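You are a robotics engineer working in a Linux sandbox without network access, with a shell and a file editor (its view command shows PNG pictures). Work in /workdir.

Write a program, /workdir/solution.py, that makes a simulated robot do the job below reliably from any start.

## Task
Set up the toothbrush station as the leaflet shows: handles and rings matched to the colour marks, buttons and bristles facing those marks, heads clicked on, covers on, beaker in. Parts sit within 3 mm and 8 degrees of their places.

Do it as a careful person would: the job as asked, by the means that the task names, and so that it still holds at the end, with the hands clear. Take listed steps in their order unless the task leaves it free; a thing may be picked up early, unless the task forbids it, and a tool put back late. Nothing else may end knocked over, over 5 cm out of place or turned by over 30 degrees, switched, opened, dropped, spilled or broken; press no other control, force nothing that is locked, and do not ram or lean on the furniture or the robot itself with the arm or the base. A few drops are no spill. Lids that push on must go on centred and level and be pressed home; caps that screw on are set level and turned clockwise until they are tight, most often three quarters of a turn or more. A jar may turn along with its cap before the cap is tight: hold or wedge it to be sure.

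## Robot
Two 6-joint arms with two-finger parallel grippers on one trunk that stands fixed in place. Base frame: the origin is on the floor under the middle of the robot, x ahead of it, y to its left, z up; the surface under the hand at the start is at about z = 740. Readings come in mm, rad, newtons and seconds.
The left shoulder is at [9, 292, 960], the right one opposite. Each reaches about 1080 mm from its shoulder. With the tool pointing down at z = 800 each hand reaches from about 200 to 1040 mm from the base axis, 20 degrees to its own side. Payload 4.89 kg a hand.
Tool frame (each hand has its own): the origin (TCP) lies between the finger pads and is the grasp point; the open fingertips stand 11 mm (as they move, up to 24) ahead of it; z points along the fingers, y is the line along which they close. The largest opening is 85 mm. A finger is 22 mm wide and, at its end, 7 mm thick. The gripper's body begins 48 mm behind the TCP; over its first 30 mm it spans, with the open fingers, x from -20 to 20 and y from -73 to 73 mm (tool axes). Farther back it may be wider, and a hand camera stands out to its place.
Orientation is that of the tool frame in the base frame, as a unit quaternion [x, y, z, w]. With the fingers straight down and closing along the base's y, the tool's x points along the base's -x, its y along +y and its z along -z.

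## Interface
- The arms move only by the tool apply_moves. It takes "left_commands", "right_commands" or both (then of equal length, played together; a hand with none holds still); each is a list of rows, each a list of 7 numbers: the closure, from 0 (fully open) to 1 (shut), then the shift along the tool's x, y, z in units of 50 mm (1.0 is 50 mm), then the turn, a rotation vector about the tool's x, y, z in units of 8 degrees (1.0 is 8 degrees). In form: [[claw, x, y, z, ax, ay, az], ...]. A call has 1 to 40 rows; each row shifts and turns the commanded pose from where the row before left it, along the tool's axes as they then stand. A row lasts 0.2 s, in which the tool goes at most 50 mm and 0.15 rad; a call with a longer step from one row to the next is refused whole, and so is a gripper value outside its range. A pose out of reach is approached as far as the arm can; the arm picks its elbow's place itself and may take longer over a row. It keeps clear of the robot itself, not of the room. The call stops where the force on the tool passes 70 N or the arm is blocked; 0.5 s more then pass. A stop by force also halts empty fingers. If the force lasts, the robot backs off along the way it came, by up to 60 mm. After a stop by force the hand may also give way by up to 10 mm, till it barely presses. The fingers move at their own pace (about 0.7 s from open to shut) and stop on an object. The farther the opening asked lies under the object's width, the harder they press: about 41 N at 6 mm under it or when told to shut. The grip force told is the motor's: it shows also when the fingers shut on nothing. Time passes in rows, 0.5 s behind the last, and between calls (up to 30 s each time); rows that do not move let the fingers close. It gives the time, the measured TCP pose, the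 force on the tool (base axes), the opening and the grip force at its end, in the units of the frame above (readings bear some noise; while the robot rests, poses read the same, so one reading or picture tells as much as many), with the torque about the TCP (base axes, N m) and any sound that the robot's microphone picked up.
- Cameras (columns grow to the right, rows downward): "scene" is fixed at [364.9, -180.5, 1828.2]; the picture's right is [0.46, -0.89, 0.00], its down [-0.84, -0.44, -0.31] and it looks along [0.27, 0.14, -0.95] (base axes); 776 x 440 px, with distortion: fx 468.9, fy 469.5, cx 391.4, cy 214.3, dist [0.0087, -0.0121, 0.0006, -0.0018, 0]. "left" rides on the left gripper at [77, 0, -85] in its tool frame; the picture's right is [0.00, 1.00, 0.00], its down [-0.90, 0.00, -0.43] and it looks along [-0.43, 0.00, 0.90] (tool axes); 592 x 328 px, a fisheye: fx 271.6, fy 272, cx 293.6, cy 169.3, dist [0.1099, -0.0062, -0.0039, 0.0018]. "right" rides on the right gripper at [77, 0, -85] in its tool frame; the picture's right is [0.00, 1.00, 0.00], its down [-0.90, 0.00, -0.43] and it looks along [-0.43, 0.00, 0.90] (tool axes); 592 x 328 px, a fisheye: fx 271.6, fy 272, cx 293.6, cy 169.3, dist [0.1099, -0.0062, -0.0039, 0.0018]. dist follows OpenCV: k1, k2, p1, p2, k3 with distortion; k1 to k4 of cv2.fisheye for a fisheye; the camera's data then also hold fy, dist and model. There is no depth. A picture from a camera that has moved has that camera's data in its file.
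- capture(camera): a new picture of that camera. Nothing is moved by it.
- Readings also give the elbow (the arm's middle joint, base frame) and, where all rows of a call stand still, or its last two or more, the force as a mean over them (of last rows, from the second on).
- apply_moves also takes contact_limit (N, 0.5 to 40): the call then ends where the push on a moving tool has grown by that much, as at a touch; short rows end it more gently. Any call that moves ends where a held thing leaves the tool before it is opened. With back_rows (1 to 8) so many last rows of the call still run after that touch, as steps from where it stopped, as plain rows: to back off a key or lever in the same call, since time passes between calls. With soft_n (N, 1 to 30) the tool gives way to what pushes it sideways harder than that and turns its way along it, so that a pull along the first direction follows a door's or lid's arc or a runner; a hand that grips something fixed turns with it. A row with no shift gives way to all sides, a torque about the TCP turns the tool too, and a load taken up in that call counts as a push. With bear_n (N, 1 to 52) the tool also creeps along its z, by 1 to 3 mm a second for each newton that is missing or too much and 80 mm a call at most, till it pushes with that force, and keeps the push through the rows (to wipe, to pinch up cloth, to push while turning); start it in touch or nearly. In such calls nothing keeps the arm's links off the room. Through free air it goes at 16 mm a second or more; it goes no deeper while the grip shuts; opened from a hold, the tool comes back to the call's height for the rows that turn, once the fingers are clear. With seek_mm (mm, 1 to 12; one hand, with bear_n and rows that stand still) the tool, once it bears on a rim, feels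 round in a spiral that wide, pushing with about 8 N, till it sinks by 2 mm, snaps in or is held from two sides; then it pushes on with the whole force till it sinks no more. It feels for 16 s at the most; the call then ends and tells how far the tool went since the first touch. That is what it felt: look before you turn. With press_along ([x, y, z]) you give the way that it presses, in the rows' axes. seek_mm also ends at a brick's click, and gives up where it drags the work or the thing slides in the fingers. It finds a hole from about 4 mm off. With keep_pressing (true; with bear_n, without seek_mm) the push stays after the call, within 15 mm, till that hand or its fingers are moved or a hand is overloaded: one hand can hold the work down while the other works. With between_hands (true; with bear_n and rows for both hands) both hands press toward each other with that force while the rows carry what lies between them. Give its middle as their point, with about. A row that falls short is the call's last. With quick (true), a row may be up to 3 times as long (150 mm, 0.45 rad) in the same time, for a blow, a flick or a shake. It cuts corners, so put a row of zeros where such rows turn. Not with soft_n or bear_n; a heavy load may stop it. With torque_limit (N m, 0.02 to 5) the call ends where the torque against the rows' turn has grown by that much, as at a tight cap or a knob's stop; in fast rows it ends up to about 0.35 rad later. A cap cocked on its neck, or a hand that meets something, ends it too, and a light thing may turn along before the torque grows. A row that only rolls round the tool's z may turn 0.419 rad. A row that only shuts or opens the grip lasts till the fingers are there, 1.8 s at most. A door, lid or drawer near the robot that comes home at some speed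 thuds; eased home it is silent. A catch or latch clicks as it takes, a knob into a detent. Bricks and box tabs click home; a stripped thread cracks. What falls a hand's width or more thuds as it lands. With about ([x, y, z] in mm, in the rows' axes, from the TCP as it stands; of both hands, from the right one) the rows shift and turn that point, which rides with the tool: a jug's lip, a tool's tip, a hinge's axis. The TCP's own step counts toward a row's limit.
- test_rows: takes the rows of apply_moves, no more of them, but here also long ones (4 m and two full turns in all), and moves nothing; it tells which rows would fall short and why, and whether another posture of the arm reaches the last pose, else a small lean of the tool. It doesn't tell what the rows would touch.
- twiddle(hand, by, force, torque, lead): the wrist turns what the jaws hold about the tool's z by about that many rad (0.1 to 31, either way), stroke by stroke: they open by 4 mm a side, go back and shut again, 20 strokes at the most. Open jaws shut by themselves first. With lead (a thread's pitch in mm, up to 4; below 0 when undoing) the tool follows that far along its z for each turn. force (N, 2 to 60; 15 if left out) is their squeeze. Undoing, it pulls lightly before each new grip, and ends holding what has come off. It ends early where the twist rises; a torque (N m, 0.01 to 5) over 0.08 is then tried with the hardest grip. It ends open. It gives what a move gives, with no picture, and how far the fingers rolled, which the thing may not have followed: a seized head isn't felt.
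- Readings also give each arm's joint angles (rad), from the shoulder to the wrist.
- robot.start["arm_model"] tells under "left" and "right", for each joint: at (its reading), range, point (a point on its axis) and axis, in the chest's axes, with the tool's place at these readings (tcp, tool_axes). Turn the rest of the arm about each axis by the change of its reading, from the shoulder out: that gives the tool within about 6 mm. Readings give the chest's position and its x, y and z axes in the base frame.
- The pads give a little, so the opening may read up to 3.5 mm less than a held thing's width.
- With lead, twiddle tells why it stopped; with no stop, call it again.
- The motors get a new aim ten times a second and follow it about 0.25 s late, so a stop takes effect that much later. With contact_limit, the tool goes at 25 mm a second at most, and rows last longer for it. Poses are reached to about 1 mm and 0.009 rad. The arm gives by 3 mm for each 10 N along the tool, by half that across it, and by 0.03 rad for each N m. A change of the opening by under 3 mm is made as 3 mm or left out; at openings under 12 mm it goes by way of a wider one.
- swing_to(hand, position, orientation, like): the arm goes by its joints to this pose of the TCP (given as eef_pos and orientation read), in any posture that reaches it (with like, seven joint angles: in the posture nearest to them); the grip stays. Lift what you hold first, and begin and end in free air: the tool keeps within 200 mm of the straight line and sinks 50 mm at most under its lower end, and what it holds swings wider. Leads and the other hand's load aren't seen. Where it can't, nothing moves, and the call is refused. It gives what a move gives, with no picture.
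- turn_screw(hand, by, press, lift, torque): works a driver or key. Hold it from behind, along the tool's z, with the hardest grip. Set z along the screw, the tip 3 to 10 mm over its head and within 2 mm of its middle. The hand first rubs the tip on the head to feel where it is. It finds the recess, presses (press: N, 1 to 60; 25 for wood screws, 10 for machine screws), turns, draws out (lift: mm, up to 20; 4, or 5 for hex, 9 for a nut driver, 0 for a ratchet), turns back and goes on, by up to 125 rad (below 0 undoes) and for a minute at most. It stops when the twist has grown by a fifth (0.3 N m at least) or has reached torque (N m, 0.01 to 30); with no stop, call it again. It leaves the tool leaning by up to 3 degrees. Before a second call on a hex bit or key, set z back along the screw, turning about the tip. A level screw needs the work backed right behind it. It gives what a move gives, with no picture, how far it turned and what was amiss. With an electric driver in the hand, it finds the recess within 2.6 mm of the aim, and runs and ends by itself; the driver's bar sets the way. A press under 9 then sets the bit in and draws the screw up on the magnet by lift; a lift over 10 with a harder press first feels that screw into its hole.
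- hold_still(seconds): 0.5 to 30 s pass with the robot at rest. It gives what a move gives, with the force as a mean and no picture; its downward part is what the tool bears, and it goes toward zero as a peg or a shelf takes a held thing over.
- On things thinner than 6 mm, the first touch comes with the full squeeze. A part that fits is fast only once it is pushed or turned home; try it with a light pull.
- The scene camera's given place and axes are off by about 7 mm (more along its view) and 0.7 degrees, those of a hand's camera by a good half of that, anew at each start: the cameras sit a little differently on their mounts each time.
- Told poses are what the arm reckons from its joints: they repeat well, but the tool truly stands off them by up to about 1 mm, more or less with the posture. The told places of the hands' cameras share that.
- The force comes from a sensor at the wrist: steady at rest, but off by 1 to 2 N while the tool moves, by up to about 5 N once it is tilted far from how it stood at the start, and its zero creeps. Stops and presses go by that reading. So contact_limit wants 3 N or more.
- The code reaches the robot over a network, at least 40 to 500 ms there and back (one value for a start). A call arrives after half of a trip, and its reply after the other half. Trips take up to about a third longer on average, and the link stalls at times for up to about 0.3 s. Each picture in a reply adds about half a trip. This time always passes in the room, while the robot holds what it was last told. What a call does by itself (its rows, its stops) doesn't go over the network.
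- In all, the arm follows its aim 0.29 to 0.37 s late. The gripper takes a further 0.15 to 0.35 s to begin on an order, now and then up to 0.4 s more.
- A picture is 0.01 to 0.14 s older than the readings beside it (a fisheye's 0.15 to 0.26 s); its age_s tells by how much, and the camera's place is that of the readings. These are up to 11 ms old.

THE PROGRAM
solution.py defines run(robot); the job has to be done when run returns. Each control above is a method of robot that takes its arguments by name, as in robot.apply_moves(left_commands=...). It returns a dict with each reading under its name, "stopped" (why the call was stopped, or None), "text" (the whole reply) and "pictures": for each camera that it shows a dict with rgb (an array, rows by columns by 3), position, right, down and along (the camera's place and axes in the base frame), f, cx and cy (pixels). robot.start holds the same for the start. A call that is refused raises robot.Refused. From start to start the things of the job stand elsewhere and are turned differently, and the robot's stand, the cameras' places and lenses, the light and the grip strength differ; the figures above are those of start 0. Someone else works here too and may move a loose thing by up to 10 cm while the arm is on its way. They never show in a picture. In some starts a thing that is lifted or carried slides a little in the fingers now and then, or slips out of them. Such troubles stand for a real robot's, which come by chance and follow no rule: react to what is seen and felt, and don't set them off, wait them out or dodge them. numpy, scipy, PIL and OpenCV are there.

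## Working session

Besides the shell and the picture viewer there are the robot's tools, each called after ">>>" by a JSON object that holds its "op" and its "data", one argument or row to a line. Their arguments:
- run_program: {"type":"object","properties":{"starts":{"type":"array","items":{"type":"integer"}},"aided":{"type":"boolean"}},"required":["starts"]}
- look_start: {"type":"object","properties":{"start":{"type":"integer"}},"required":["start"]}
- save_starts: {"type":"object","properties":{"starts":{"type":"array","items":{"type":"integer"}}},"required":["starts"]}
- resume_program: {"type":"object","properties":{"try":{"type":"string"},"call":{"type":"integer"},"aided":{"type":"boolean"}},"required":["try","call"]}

Start 0 reads:
clock: 0.0
left_eef_pos: [554.7, 78.5, 1046.5]
left_orientation: [0.0, 1.0, 0.0, 0.0]
left_ft_force: [0.0, 0.0, 0.0]
left_moment: [0.0, 0.0, 0.0]
left_gripper_width: 85.1
left_gripper_force: 0.0
left_joint angles: [0.379, 0.244, 0.0, 1.541, 1.785, 1.571, 0.379]
left_elbow: [152.9, 375.1, 1371.7]
right_eef_pos: [634.4, -368.3, 1032.9]
right_orientation: [0.0, 1.0, -0.002, 0.001]
right_ft_force: [0.0, 0.0, 0.0]
right_moment: [0.0, 0.0, 0.0]
right_gripper_width: 85.1
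right_gripper_force: 0.1
right_joint angles: [-0.143, 0.194, 0.0, 1.641, 1.836, 1.573, -0.143]
right_elbow: [142.1, -425.1, 1377.0]
chest position: [-0.1, -0.1, 960.2]
chest axes: [[1.0, -0.0002, 0.0], [0.0002, 1.0, 0.0], [0.0, 0.0, 1.0]]
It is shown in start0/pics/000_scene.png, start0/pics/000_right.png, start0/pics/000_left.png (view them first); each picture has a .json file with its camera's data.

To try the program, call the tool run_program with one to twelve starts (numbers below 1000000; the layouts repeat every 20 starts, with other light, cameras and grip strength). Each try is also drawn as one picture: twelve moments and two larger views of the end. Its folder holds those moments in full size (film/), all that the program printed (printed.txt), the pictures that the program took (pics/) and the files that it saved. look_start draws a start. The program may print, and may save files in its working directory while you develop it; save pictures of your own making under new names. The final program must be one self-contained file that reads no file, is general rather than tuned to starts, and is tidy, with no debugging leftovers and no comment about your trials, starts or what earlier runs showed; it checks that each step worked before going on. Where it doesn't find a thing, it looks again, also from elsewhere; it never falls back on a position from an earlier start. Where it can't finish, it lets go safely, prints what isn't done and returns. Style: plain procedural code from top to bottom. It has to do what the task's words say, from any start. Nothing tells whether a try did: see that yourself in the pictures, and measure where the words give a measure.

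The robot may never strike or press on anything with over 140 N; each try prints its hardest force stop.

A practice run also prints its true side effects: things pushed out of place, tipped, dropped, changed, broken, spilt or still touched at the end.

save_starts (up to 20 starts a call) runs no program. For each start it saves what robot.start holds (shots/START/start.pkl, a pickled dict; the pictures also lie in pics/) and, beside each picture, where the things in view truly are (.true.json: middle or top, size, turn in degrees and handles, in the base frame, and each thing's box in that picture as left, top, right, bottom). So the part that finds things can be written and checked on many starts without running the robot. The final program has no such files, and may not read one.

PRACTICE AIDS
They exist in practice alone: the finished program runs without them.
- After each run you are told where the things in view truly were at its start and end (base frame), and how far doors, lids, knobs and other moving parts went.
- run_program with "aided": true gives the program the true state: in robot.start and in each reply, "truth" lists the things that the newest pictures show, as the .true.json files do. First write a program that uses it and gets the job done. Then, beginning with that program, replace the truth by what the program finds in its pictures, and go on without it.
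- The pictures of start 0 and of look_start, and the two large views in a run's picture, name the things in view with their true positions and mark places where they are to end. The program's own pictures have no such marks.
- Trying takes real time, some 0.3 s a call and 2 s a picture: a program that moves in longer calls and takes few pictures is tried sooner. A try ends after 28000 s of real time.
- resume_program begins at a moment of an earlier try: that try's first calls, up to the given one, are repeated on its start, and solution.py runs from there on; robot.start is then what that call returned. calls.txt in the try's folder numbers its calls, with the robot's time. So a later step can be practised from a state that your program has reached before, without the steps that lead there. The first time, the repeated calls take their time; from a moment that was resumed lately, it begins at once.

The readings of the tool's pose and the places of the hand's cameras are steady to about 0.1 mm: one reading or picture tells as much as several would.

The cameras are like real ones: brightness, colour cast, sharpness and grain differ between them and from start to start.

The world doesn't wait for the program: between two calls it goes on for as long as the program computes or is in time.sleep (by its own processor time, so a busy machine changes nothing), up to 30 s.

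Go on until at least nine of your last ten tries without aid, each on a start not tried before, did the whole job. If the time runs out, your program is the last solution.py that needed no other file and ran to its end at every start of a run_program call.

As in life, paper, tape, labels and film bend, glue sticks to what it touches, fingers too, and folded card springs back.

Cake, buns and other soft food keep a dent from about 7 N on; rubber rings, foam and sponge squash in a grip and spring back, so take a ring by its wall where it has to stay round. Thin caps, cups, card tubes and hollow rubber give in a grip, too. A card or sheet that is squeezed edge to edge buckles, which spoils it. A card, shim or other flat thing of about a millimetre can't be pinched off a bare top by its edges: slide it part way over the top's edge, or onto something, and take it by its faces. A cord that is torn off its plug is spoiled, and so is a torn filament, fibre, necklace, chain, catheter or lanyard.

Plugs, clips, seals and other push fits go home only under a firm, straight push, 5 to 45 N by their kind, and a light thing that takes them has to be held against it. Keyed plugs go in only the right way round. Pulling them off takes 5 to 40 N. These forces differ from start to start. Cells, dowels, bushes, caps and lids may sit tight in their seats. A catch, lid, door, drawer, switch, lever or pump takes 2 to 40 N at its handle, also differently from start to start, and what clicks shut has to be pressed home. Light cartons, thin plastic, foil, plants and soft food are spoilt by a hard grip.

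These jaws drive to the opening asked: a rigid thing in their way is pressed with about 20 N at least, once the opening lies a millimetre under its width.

```bash
cd /workdir; ls -laR . | head -50; for f in start0/pics/*.json; do echo $f; cat $f; echo; done; nproc; free -g; python3 -c "import cv2, numpy, scipy; print(cv2.__version__, numpy.__version__, scipy.__version__)"; pip list 2>/dev/null
```

```text
.:
total 16
drwxr-xr-x  4 agent agent 4096 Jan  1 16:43 .
drwxr-xr-x 22 root  root  4096 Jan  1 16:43 ..
drwxr-xr-x  2 agent agent 4096 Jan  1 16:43 pics
drwxr-xr-x  3 agent agent 4096 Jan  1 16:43 start0

./pics:
total 8
drwxr-xr-x 2 agent agent 4096 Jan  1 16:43 .
drwxr-xr-x 4 agent agent 4096 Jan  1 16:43 ..

./start0:
total 12
drwxr-xr-x 3 agent agent 4096 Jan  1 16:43 .
drwxr-xr-x 4 agent agent 4096 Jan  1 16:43 ..
drwxr-xr-x 2 agent agent 4096 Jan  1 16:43 pics

./start0/pics:
total 1056
drwxr-xr-x 2 agent agent   4096 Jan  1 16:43 .
drwxr-xr-x 3 agent agent   4096 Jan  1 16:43 ..
-rw-r--r-- 1 agent agent    267 Jan  1  1970 000_left.json
-rw-r--r-- 1 agent agent 297547 Jan  1  1970 000_left.png
-rw-r--r-- 1 agent agent    272 Jan  1  1970 000_right.json
-rw-r--r-- 1 agent agent 278266 Jan  1  1970 000_right.png
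-rw-r--r-- 1 agent agent    274 Jan  1  1970 000_scene.json
-rw-r--r-- 1 agent agent 483215 Jan  1  1970 000_scene.png
start0/pics/000_left.json
{"position": [478.6, 79.4, 1131.6], "right": [0.0007, 1.0, -0.0018], "down": [0.903, 0.0001, 0.4298], "along": [0.4297, -0.002, -0.903], "f": 271.6, "cx": 293.6, "cy": 169.3, "fy": 272.0, "dist": [0.1099, -0.0062, -0.0039, 0.0018], "model": "fisheye", "age_s": 0.215}
start0/pics/000_right.json
{"position": [558.2, -367.5, 1117.6], "right": [0.0007, 1.0, -0.0045], "down": [0.9023, 0.0013, 0.4311], "along": [0.4311, -0.0043, -0.9023], "f": 271.6, "cx": 293.6, "cy": 169.3, "fy": 272.0, "dist": [0.1099, -0.0062, -0.0039, 0.0018], "model": "fisheye", "age_s": 0.212}
start0/pics/000_scene.json
{"position": [364.9, -180.5, 1828.2], "right": [0.4635, -0.8861, 0.0], "down": [-0.843, -0.4409, -0.3081], "along": [0.273, 0.1428, -0.9514], "f": 468.9, "cx": 391.4, "cy": 214.3, "fy": 469.5, "dist": [0.0087, -0.0121, 0.0006, -0.0018, 0], "model": "radial", "age_s": 0.118}
2
               total        used        free      shared  buff/cache   available
Mem:               3           0           3           0           0           3
Swap:              0           0           0
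4.12.0 2.3.5 1.16.1
```

View /workdir/start0/pics/000_scene.png

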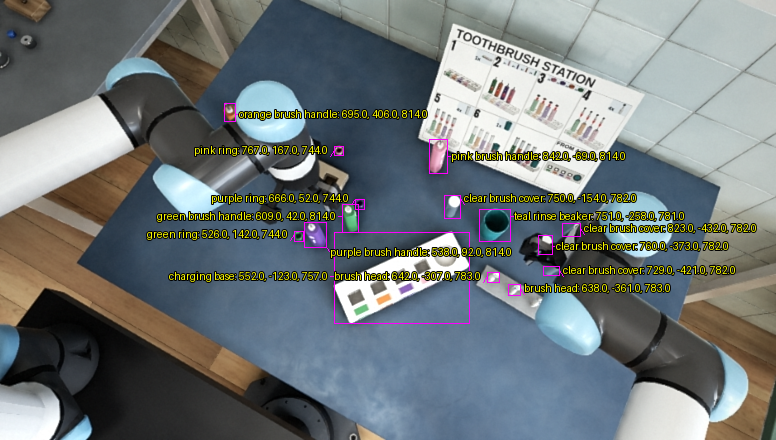

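View /workdir/start0/pics/000_right.png

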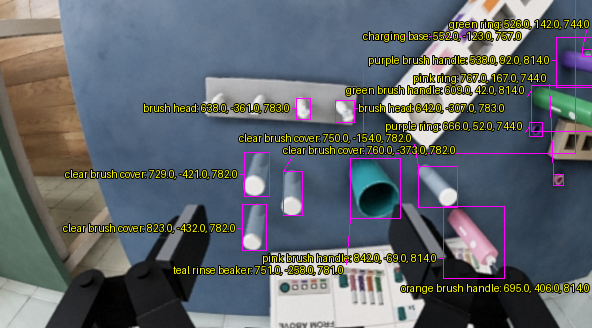

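View /workdir/start0/pics/000_left.png

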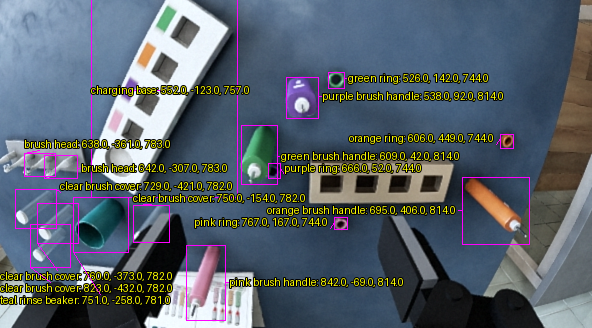

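>>> {"op": "save_starts", "data": {
  "starts": [0,1,2,3,4,5,6,7,8,9,10,11,12,13,14,15,16,17,18,19]
}}

```text
shots/0: start.pkl, pics/000_scene.true.json, pics/000_right.true.json, pics/000_left.true.json
shots/1: start.pkl, pics/000_scene.true.json, pics/000_right.true.json, pics/000_left.true.json
shots/2: start.pkl, pics/000_scene.true.json, pics/000_right.true.json, pics/000_left.true.json
shots/3: start.pkl, pics/000_scene.true.json, pics/000_right.true.json, pics/000_left.true.json
shots/4: start.pkl, pics/000_scene.true.json, pics/000_right.true.json, pics/000_left.true.json
shots/5: start.pkl, pics/000_scene.true.json, pics/000_right.true.json, pics/000_left.true.json
shots/6: start.pkl, pics/000_scene.true.json, pics/000_right.true.json, pics/000_left.true.json
shots/7: start.pkl, pics/000_scene.true.json, pics/000_right.true.json, pics/000_left.true.json
shots/8: start.pkl, pics/000_scene.true.json, pics/000_right.true.json, pics/000_left.true.json
shots/9: start.pkl, pics/000_scene.true.json, pics/000_right.true.json, pics/000_left.true.json
shots/10: start.pkl, pics/000_scene.true.json, pics/000_right.true.json, pics/000_left.true.json
shots/11: start.pkl, pics/000_scene.true.json, pics/000_right.true.json, pics/000_left.true.json
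shots/12: start.pkl, pics/000_scene.true.json, pics/000_right.true.json, pics/000_left.true.json
shots/13: start.pkl, pics/000_scene.true.json, pics/000_right.true.json, pics/000_left.true.json
shots/14: start.pkl, pics/000_scene.true.json, pics/000_right.true.json, pics/000_left.true.json
shots/15: start.pkl, pics/000_scene.true.json, pics/000_right.true.json, pics/000_left.true.json
shots/16: start.pkl, pics/000_scene.true.json, pics/000_right.true.json, pics/000_left.true.json
shots/17: start.pkl, pics/000_scene.true.json, pics/000_right.true.json, pics/000_left.true.json
shots/18: start.pkl, pics/000_scene.true.json, pics/000_right.true.json, pics/000_left.true.json
shots/19: start.pkl, pics/000_scene.true.json, pics/000_right.true.json, pics/000_left.true.json
```

>>> {"op": "look_start", "data": {
  "start": 1
}}

```text
clock: 0.0
left_eef_pos: [621.7, 364.0, 1041.0]
left_orientation: [0.0, 1.0, 0.0, 0.0]
left_ft_force: [0.0, 0.0, 0.0]
left_moment: [0.0, 0.0, 0.0]
left_gripper_width: 85.2
left_gripper_force: 0.0
left_joint angles: [-0.141, 0.161, 0.0, 1.658, 1.819, 1.571, -0.14]
left_elbow: [129.0, 422.8, 1378.9]
right_eef_pos: [646.9, -204.2, 1050.7]
right_orientation: [0.0, 1.0, -0.001, -0.001]
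right_ft_force: [0.0, 0.0, 0.0]
right_moment: [0.0, 0.0, 0.0]
right_gripper_width: 85.2
right_gripper_force: 0.0
right_joint angles: [0.136, 0.3, 0.0, 1.457, 1.758, 1.573, 0.136]
right_elbow: [184.3, -395.9, 1366.1]
chest position: [0.1, 0.0, 960.1]
chest axes: [[1.0, -0.0002, 0.0], [0.0002, 1.0, 0.0], [0.0, 0.0, 1.0]]
pictures: runs/002_start1/pics/000_scene.png, runs/002_start1/pics/000_right.png, runs/002_start1/pics/000_left.png
```

```bash
cd /workdir; ls -R shots/0; cat shots/0/pics/000_scene.true.json; echo; python3 -c "
import pickle
d=pickle.load(open('shots/0/start.pkl','rb'))
for k,v in d.items():
    if k=='pictures':
        for c,p in v.items(): print(c,{a:(b if a!='rgb' else b.shape) for a,b in p.items()})
    else: print(k,':',v)
"
```

```text
shots/0:
pics
start.pkl

shots/0/pics:
000_left.json
000_left.png
000_left.true.json
000_right.json
000_right.png
000_right.true.json
000_scene.json
000_scene.png
000_scene.true.json
{"time_s": 0.0, "things": [{"name": "charging base", "centre": [552.0, -123.0, 757.0], "size": [300.0, 90.0, 34.0], "yaw": -37.0, "tilt": 0, "foot_top_z": [740.0, 774.0], "box": [334, 232, 469, 323]}, {"name": "green brush handle", "centre": [609.0, 42.0, 814.0], "size": [31.0, 27.0, 149.0], "yaw": 41.0, "tilt": 0, "foot_top_z": [740.0, 889.0], "box": [342, 204, 358, 232]}, {"name": "green ring", "centre": [526.0, 142.0, 744.0], "size": [22.0, 22.0, 9.0], "yaw": -73.0, "tilt": 0, "foot_top_z": [740.0, 749.0], "box": [294, 231, 303, 241]}, {"name": "clear brush cover", "centre": [760.0, -373.0, 782.0], "size": [26.0, 26.0, 84.0], "yaw": -142.0, "tilt": 0, "foot_top_z": [740.0, 824.0], "box": [538, 235, 552, 254]}, {"name": "orange brush handle", "centre": [695.0, 406.0, 814.0], "size": [31.0, 27.0, 149.0], "yaw": -121.0, "tilt": 0, "foot_top_z":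 [740.0, 889.0], "box": [224, 103, 235, 121]}, {"name": "orange ring", "centre": [606.0, 449.0, 744.0], "size": [22.0, 22.0, 9.0], "yaw": 129.0, "tilt": 0, "foot_top_z": [740.0, 749.0]}, {"name": "clear brush cover", "centre": [729.0, -421.0, 782.0], "size": [26.0, 26.0, 84.0], "yaw": -94.0, "tilt": 0, "foot_top_z": [740.0, 824.0], "box": [543, 266, 559, 275]}, {"name": "purple brush handle", "centre": [538.0, 92.0, 814.0], "size": [31.0, 27.0, 149.0], "yaw": -80.0, "tilt": 0, "foot_top_z": [740.0, 889.0], "box": [304, 222, 326, 247]}, {"name": "purple ring", "centre": [666.0, 52.0, 744.0], "size": [22.0, 22.0, 9.0], "yaw": -85.0, "tilt": 0, "foot_top_z": [740.0, 749.0], "box": [355, 199, 364, 209]}, {"name": "clear brush cover", "centre": [750.0, -154.0, 782.0], "size": [26.0, 26.0, 84.0], "yaw": -67.0, "tilt": 0, "foot_top_z": [740.0, 824.0], "box": [444, 195, 460, 218]}, {"name": "pink brush handle", "centre": [842.0, -69.0, 814.0], "size": [31.0, 27.0, 149.0], "yaw": -14.0, "tilt": 0, "foot_top_z": [740.0, 889.0], "box": [429, 139, 447, 173]}, {"name": "pink ring", "centre": [767.0, 167.0, 744.0], "size": [22.0, 22.0, 9.0], "yaw": 62.0, "tilt": 0, "foot_top_z": [740.0, 749.0], "box": [334, 146, 343, 155]}, {"name": "clear brush cover", "centre": [823.0, -432.0, 782.0], "size": [26.0, 26.0, 84.0], "yaw": 92.0, "tilt": 0, "foot_top_z": [740.0, 824.0], "box": [562, 223, 580, 236]}, {"name": "teal rinse beaker", "centre": [751.0, -258.0, 781.0], "size": [58.0, 57.0, 82.0], "yaw": 98.0, "tilt": 0, "foot_top_z": [740.0, 822.0], "box": [479, 209, 510, 241]}, {"name": "brush head", "centre": [642.0, -307.0, 783.0], "size": [14.0, 15.0, 70.0], "yaw": -69.0, "tilt": 0, "foot_top_z": [748.0, 818.0], "box": [487, 272, 499, 282]}, {"name": "brush head", "centre": [638.0, -361.0,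 783.0], "size": [14.0, 15.0, 70.0], "yaw": -134.0, "tilt": 0, "foot_top_z": [748.0, 818.0], "box": [508, 284, 520, 295]}]}
stopped : None
text : clock: 0.0
left_eef_pos: [554.7, 78.5, 1046.5]
left_orientation: [0.0, 1.0, 0.0, 0.0]
left_ft_force: [0.0, 0.0, 0.0]
left_moment: [0.0, 0.0, 0.0]
left_gripper_width: 85.1
left_gripper_force: 0.0
left_joint angles: [0.379, 0.244, 0.0, 1.541, 1.785, 1.571, 0.379]
left_elbow: [152.9, 375.1, 1371.7]
right_eef_pos: [634.4, -368.3, 1032.9]
right_orientation: [0.0, 1.0, -0.002, 0.001]
right_ft_force: [0.0, 0.0, 0.0]
right_moment: [0.0, 0.0, 0.0]
right_gripper_width: 85.1
right_gripper_force: 0.1
right_joint angles: [-0.143, 0.194, 0.0, 1.641, 1.836, 1.573, -0.143]
right_elbow: [142.1, -425.1, 1377.0]
chest position: [-0.1, -0.1, 960.2]
chest axes: [[1.0, -0.0002, 0.0], [0.0002, 1.0, 0.0], [0.0, 0.0, 1.0]]
clock : 0.0
left_eef_pos : [554.7, 78.5, 1046.5]
left_orientation : [0.0, 1.0, 0.0, 0.0]
left_ft_force : [0.0, 0.0, 0.0]
left_moment : [0.0, 0.0, 0.0]
left_gripper_width : 85.1
left_gripper_force : 0.0
left_joint angles : [0.379, 0.244, 0.0, 1.541, 1.785, 1.571, 0.379]
left_elbow : [152.9, 375.1, 1371.7]
right_eef_pos : [634.4, -368.3, 1032.9]
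right_orientation : [0.0, 1.0, -0.002, 0.001]
right_ft_force : [0.0, 0.0, 0.0]
right_moment : [0.0, 0.0, 0.0]
right_gripper_width : 85.1
right_gripper_force : 0.1
right_joint angles : [-0.143, 0.194, 0.0, 1.641, 1.836, 1.573, -0.143]
right_elbow : [142.1, -425.1, 1377.0]
chest position : [-0.1, -0.1, 960.2]
chest axes : [[1.0, -0.0002, 0.0], [0.0002, 1.0, 0.0], [0.0, 0.0, 1.0]]
scene {'position': array([ 364.9, -180.5, 1828.2]), 'right': array([ 0.4635, -0.8861,  0.    ]), 'down': array([-0.843 , -0.4409, -0.3081]), 'along': array([ 0.273 ,  0.1428, -0.9514]), 'f': 468.9, 'cx': 391.4, 'cy': 214.3, 'fy': 469.5, 'dist': array([ 0.0087, -0.0121,  0.0006, -0.0018,  0.    ]), 'model': 'radial', 'age_s': 0.118, 'rgb': (440, 776, 3)}
right {'position': array([ 558.2, -367.5, 1117.6]), 'right': array([ 7.0e-04,  1.0e+00, -4.5e-03]), 'down': array([0.9023, 0.0013, 0.4311]), 'along': array([ 0.4311, -0.0043, -0.9023]), 'f': 271.6, 'cx': 293.6, 'cy': 169.3, 'fy': 272.0, 'dist': array([ 0.1099, -0.0062, -0.0039,  0.0018]), 'model': 'fisheye', 'age_s': 0.212, 'rgb': (328, 592, 3)}
left {'position': array([ 478.6,   79.4, 1131.6]), 'right': array([ 7.0e-04,  1.0e+00, -1.8e-03]), 'down': array([9.030e-01, 1.000e-04, 4.298e-01]), 'along': array([ 0.4297, -0.002 , -0.903 ]), 'f': 271.6, 'cx': 293.6, 'cy': 169.3, 'fy': 272.0, 'dist': array([ 0.1099, -0.0062, -0.0039,  0.0018]), 'model': 'fisheye', 'age_s': 0.215, 'rgb': (328, 592, 3)}
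arm_model : {'left': {'at': [0.37926, 0.24504, 0.0, 1.54113, 1.78634, 1.57062, 0.37874], 'range': [[-2.96706, 2.96706], [-1.65806, 1.95477], [0.0, 0.0], [0.03491, 2.86234], [-1.15192, 4.76475], [-2.96706, 2.96706], [-3.05433, 3.05433]], 'point': [[60.0, 420.0, 0.0], [8.9, 291.8, 0.0], [8.9, 291.8, 0.0], [153.2, 375.3, 412.3], [508.9, 233.6, 328.5], [461.9, 115.6, 328.5], [554.8, 78.6, 228.6]], 'axis': [[0.0, 0.0, -1.0], [0.3702, 0.929, 0.0], [0.0, 0.0, 0.0], [0.3702, 0.929, 0.0], [-0.3702, -0.929, 0.0], [0.929, -0.3702, 0.0001], [-0.0001, 0.0002, 1.0]], 'slides': [False, False, False, False, False, False, False], 'tcp': [554.8, 78.5, 86.5], 'tool_axes': [[-1.0, 0.0004, -0.0001], [0.0004, 1.0, -0.0002], [0.0001, -0.0002, -1.0]]}, 'right': {'at': [-0.14364, 0.19443, 0.0, 1.64061, 1.83678, 1.57324, -0.14329], 'range': [[-2.96706, 2.96706], [-1.65806, 1.95477], [0.0, 0.0], [0.03491, 2.86234], [-1.15192, 4.76475], [-2.96706, 2.96706], [-3.05433, 3.05433]], 'point': [[60.0, -420.0, 0.0], [79.8, -283.4, 0.0], [79.8, -283.4, 0.0], [142.3, -424.8, 417.0], [516.8, -479.0, 314.6], [535.0, -353.3, 314.6], [634.1, -367.9, 214.8]], 'axis': [[0.0, 0.0, 1.0], [0.1432, 0.9897, 0.0], [0.0, 0.0, 0.0], [0.1432, 0.9897, 0.0], [-0.1432, -0.9897, 0.0], [-0.9897, 0.1432, -0.0017], [0.0013, -0.0027, -1.0]], 'slides': [False, False, False, False, False, False, False], 'tcp': [634.2, -368.3, 72.7], 'tool_axes': [[-1.0, 0.0003, -0.0013], [0.0003, 1.0, -0.0027], [0.0013, -0.0027, -1.0]]}}
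```

View /workdir/runs/002_start1/pics/000_scene.png

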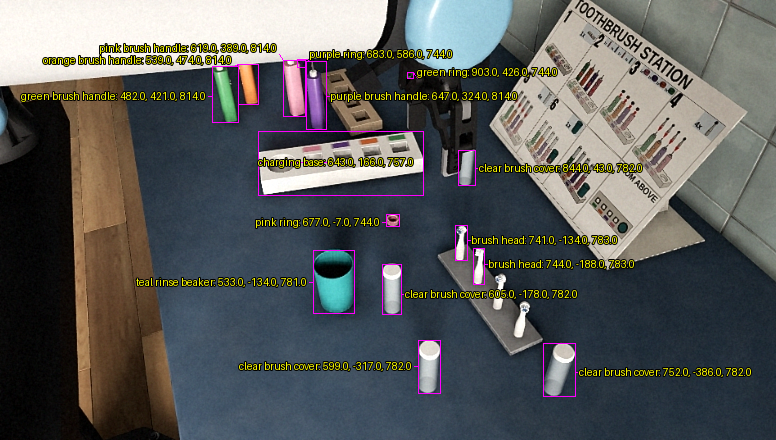

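```bash
cd /workdir; mkdir -p tmp; cat > tmp/overview.py <<'E'
import pickle, numpy as np, cv2, json
for g in range(4):
    rows=[]
    for s in range(g*5,g*5+5):
        d=pickle.load(open(f'shots/{s}/start.pkl','rb'))
        ims=[]
        for c in ['scene','left','right']:
            p=d['pictures'][c]; im=p['rgb']
            h=330
            ims.append(cv2.resize(im,(int(im.shape[1]*h/im.shape[0]),h),interpolation=cv2.INTER_AREA))
        r=np.hstack(ims); cv2.putText(r,str(s),(5,25),0,0.9,(255,255,0),2)
        rows.append(r)
        p=d['pictures']['scene']
        print(s,p['rgb'].shape,p['position'],p['along'],p['f'],p['model'], '|', [(d['pictures'][c]['rgb'].shape,d['pictures'][c]['f'],d['pictures'][c].get('model')) for c in ['left','right']], d['left_eef_pos'], d['right_eef_pos'], d['chest position'])
    w=max(r.shape[1] for r in rows)
    rows=[np.pad(r,((0,0),(0,w-r.shape[1]),(0,0))) for r in rows]
    cv2.imwrite(f'tmp/ov{g}.png',np.vstack(rows)[...,::-1])
E
python3 tmp/overview.py
```

```text
0 (440, 776, 3) [ 364.9 -180.5 1828.2] [ 0.273   0.1428 -0.9514] 468.9 radial | [((328, 592, 3), 271.6, 'fisheye'), ((328, 592, 3), 271.6, 'fisheye')] [554.7, 78.5, 1046.5] [634.4, -368.3, 1032.9] [-0.1, -0.1, 960.2]
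1 (440, 776, 3) [ 397.8 -702.  1451.5] [ 0.2833  0.6823 -0.6739] 597.2 radial | [((328, 592, 3), 271.6, 'fisheye'), ((328, 592, 3), 271.6, 'fisheye')] [621.7, 364.0, 1041.0] [646.9, -204.2, 1050.7] [0.1, 0.0, 960.1]
2 (440, 776, 3) [ 281.6  786.6 1383.6] [ 0.3062 -0.7191 -0.6238] 434.6 radial | [((328, 592, 3), 271.6, 'fisheye'), ((328, 592, 3), 271.6, 'fisheye')] [533.0, 173.3, 1078.4] [665.7, -213.7, 1061.4] [0.0, -0.1, 959.9]
3 (440, 776, 3) [ 371.6  155.9 1825.3] [ 0.2589 -0.0178 -0.9657] 512.0 radial | [((328, 592, 3), 271.6, 'fisheye'), ((328, 592, 3), 271.6, 'fisheye')] [644.5, 320.4, 1025.1] [646.5, -187.6, 1043.2] [-0.1, 0.2, 959.9]
4 (440, 776, 3) [ 107.7 1074.2 1720.1] [ 0.2915 -0.679  -0.6738] 597.2 radial | [((328, 592, 3), 271.6, 'fisheye'), ((328, 592, 3), 271.6, 'fisheye')] [636.5, 227.2, 1090.7] [680.9, -334.1, 1041.7] [0.2, 0.2, 959.9]
5 (440, 776, 3) [ 158.1  139.6 1808.9] [ 0.3397 -0.1799 -0.9232] 494.2 radial | [((328, 592, 3), 271.6, 'fisheye'), ((328, 592, 3), 271.6, 'fisheye')] [579.4, 242.3, 1056.5] [514.9, -222.1, 1034.2] [-0.0, 0.0, 960.0]
6 (440, 776, 3) [ 305.9  -32.5 1736.7] [ 0.4011  0.0033 -0.916 ] 489.5 radial | [((328, 592, 3), 271.6, 'fisheye'), ((328, 592, 3), 271.6, 'fisheye')] [616.2, 199.3, 1029.5] [673.7, -278.9, 1006.7] [-0.1, -0.1, 960.0]
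7 (440, 776, 3) [ 311.6 -277.5 1658.9] [ 0.4078  0.406  -0.8179] 508.7 radial | [((328, 592, 3), 271.6, 'fisheye'), ((328, 592, 3), 271.6, 'fisheye')] [569.0, 246.2, 1046.3] [692.8, -280.5, 1001.3] [0.1, -0.1, 959.9]
8 (440, 776, 3) [ 153.6   84.2 2195.9] [ 0.2495 -0.1034 -0.9628] 597.2 radial | [((328, 592, 3), 271.6, 'fisheye'), ((328, 592, 3), 271.6, 'fisheye')] [600.7, 282.1, 1058.7] [558.6, -280.4, 1032.7] [0.0, -0.0, 960.0]
9 (440, 776, 3) [ 108.9  -54.9 2201. ] [ 0.2863  0.062  -0.9561] 578.9 radial | [((328, 592, 3), 271.6, 'fisheye'), ((328, 592, 3), 271.6, 'fisheye')] [617.6, 283.3, 1084.7] [525.5, -194.9, 1093.8] [0.1, 0.2, 959.9]
10 (440, 776, 3) [ 379.8  342.1 1797.5] [ 0.2227 -0.2585 -0.94  ] 477.0 radial | [((328, 592, 3), 271.6, 'fisheye'), ((328, 592, 3), 271.6, 'fisheye')] [562.4, 277.3, 1021.8] [529.1, -185.3, 1051.3] [0.1, 0.1, 960.2]
11 (440, 776, 3) [ 235.7  832.  1208.6] [ 0.5134 -0.7362 -0.441 ] 503.2 radial | [((328, 592, 3), 271.6, 'fisheye'), ((328, 592, 3), 271.6, 'fisheye')] [540.0, 269.9, 999.7] [586.3, -96.2, 1001.8] [-0.0, -0.2, 960.1]
12 (440, 776, 3) [ 228.5 -103.5 1798.4] [ 0.3715  0.1188 -0.9208] 589.2 radial | [((328, 592, 3), 271.6, 'fisheye'), ((328, 592, 3), 271.6, 'fisheye')] [620.3, 174.1, 1039.8] [575.0, -346.3, 1083.0] [-0.2, -0.0, 960.2]
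13 (440, 776, 3) [ 465.1 -103.4 1879.4] [ 0.1733  0.0772 -0.9818] 585.4 radial | [((328, 592, 3), 271.6, 'fisheye'), ((328, 592, 3), 271.6, 'fisheye')] [662.6, 233.8, 1034.2] [576.4, -261.8, 1004.6] [-0.3, -0.2, 960.0]
14 (440, 776, 3) [-250.1  866.2 1570.7] [ 0.667  -0.5107 -0.5424] 597.2 radial | [((328, 592, 3), 271.6, 'fisheye'), ((328, 592, 3), 271.6, 'fisheye')] [624.3, 312.5, 1010.6] [607.7, -211.1, 997.1] [0.1, -0.1, 960.1]
15 (440, 776, 3) [ 236.6  607.1 1377.3] [ 0.4403 -0.6526 -0.6167] 510.8 radial | [((328, 592, 3), 271.6, 'fisheye'), ((328, 592, 3), 271.6, 'fisheye')] [595.1, 133.4, 1092.5] [564.9, -329.3, 999.3] [0.2, 0.0, 960.0]
16 (440, 776, 3) [ 199.8    7.4 1821.5] [ 0.2913 -0.0824 -0.9531] 484.8 radial | [((328, 592, 3), 271.6, 'fisheye'), ((328, 592, 3), 271.6, 'fisheye')] [614.1, 220.6, 1047.3] [581.8, -238.3, 1078.4] [0.1, -0.0, 960.0]
17 (440, 776, 3) [ 544.2  523.2 1661.4] [ 0.1715 -0.5049 -0.8459] 406.2 radial | [((328, 592, 3), 271.6, 'fisheye'), ((328, 592, 3), 271.6, 'fisheye')] [589.1, 273.4, 1009.4] [652.2, -273.9, 1076.6] [-0.0, 0.1, 960.0]
18 (440, 776, 3) [  78.1  753.9 1452.8] [ 0.4872 -0.5657 -0.6653] 597.2 radial | [((328, 592, 3), 271.6, 'fisheye'), ((328, 592, 3), 271.6, 'fisheye')] [658.8, 452.5, 1064.7] [542.3, -142.3, 1062.7] [-0.1, -0.0, 960.0]
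19 (440, 776, 3) [ 344.1   75.6 1807.7] [ 0.2833 -0.0215 -0.9588] 480.8 radial | [((328, 592, 3), 271.6, 'fisheye'), ((328, 592, 3), 271.6, 'fisheye')] [614.9, 315.3, 1029.6] [534.2, -169.7, 1093.9] [-0.1, 0.0, 960.0]
```

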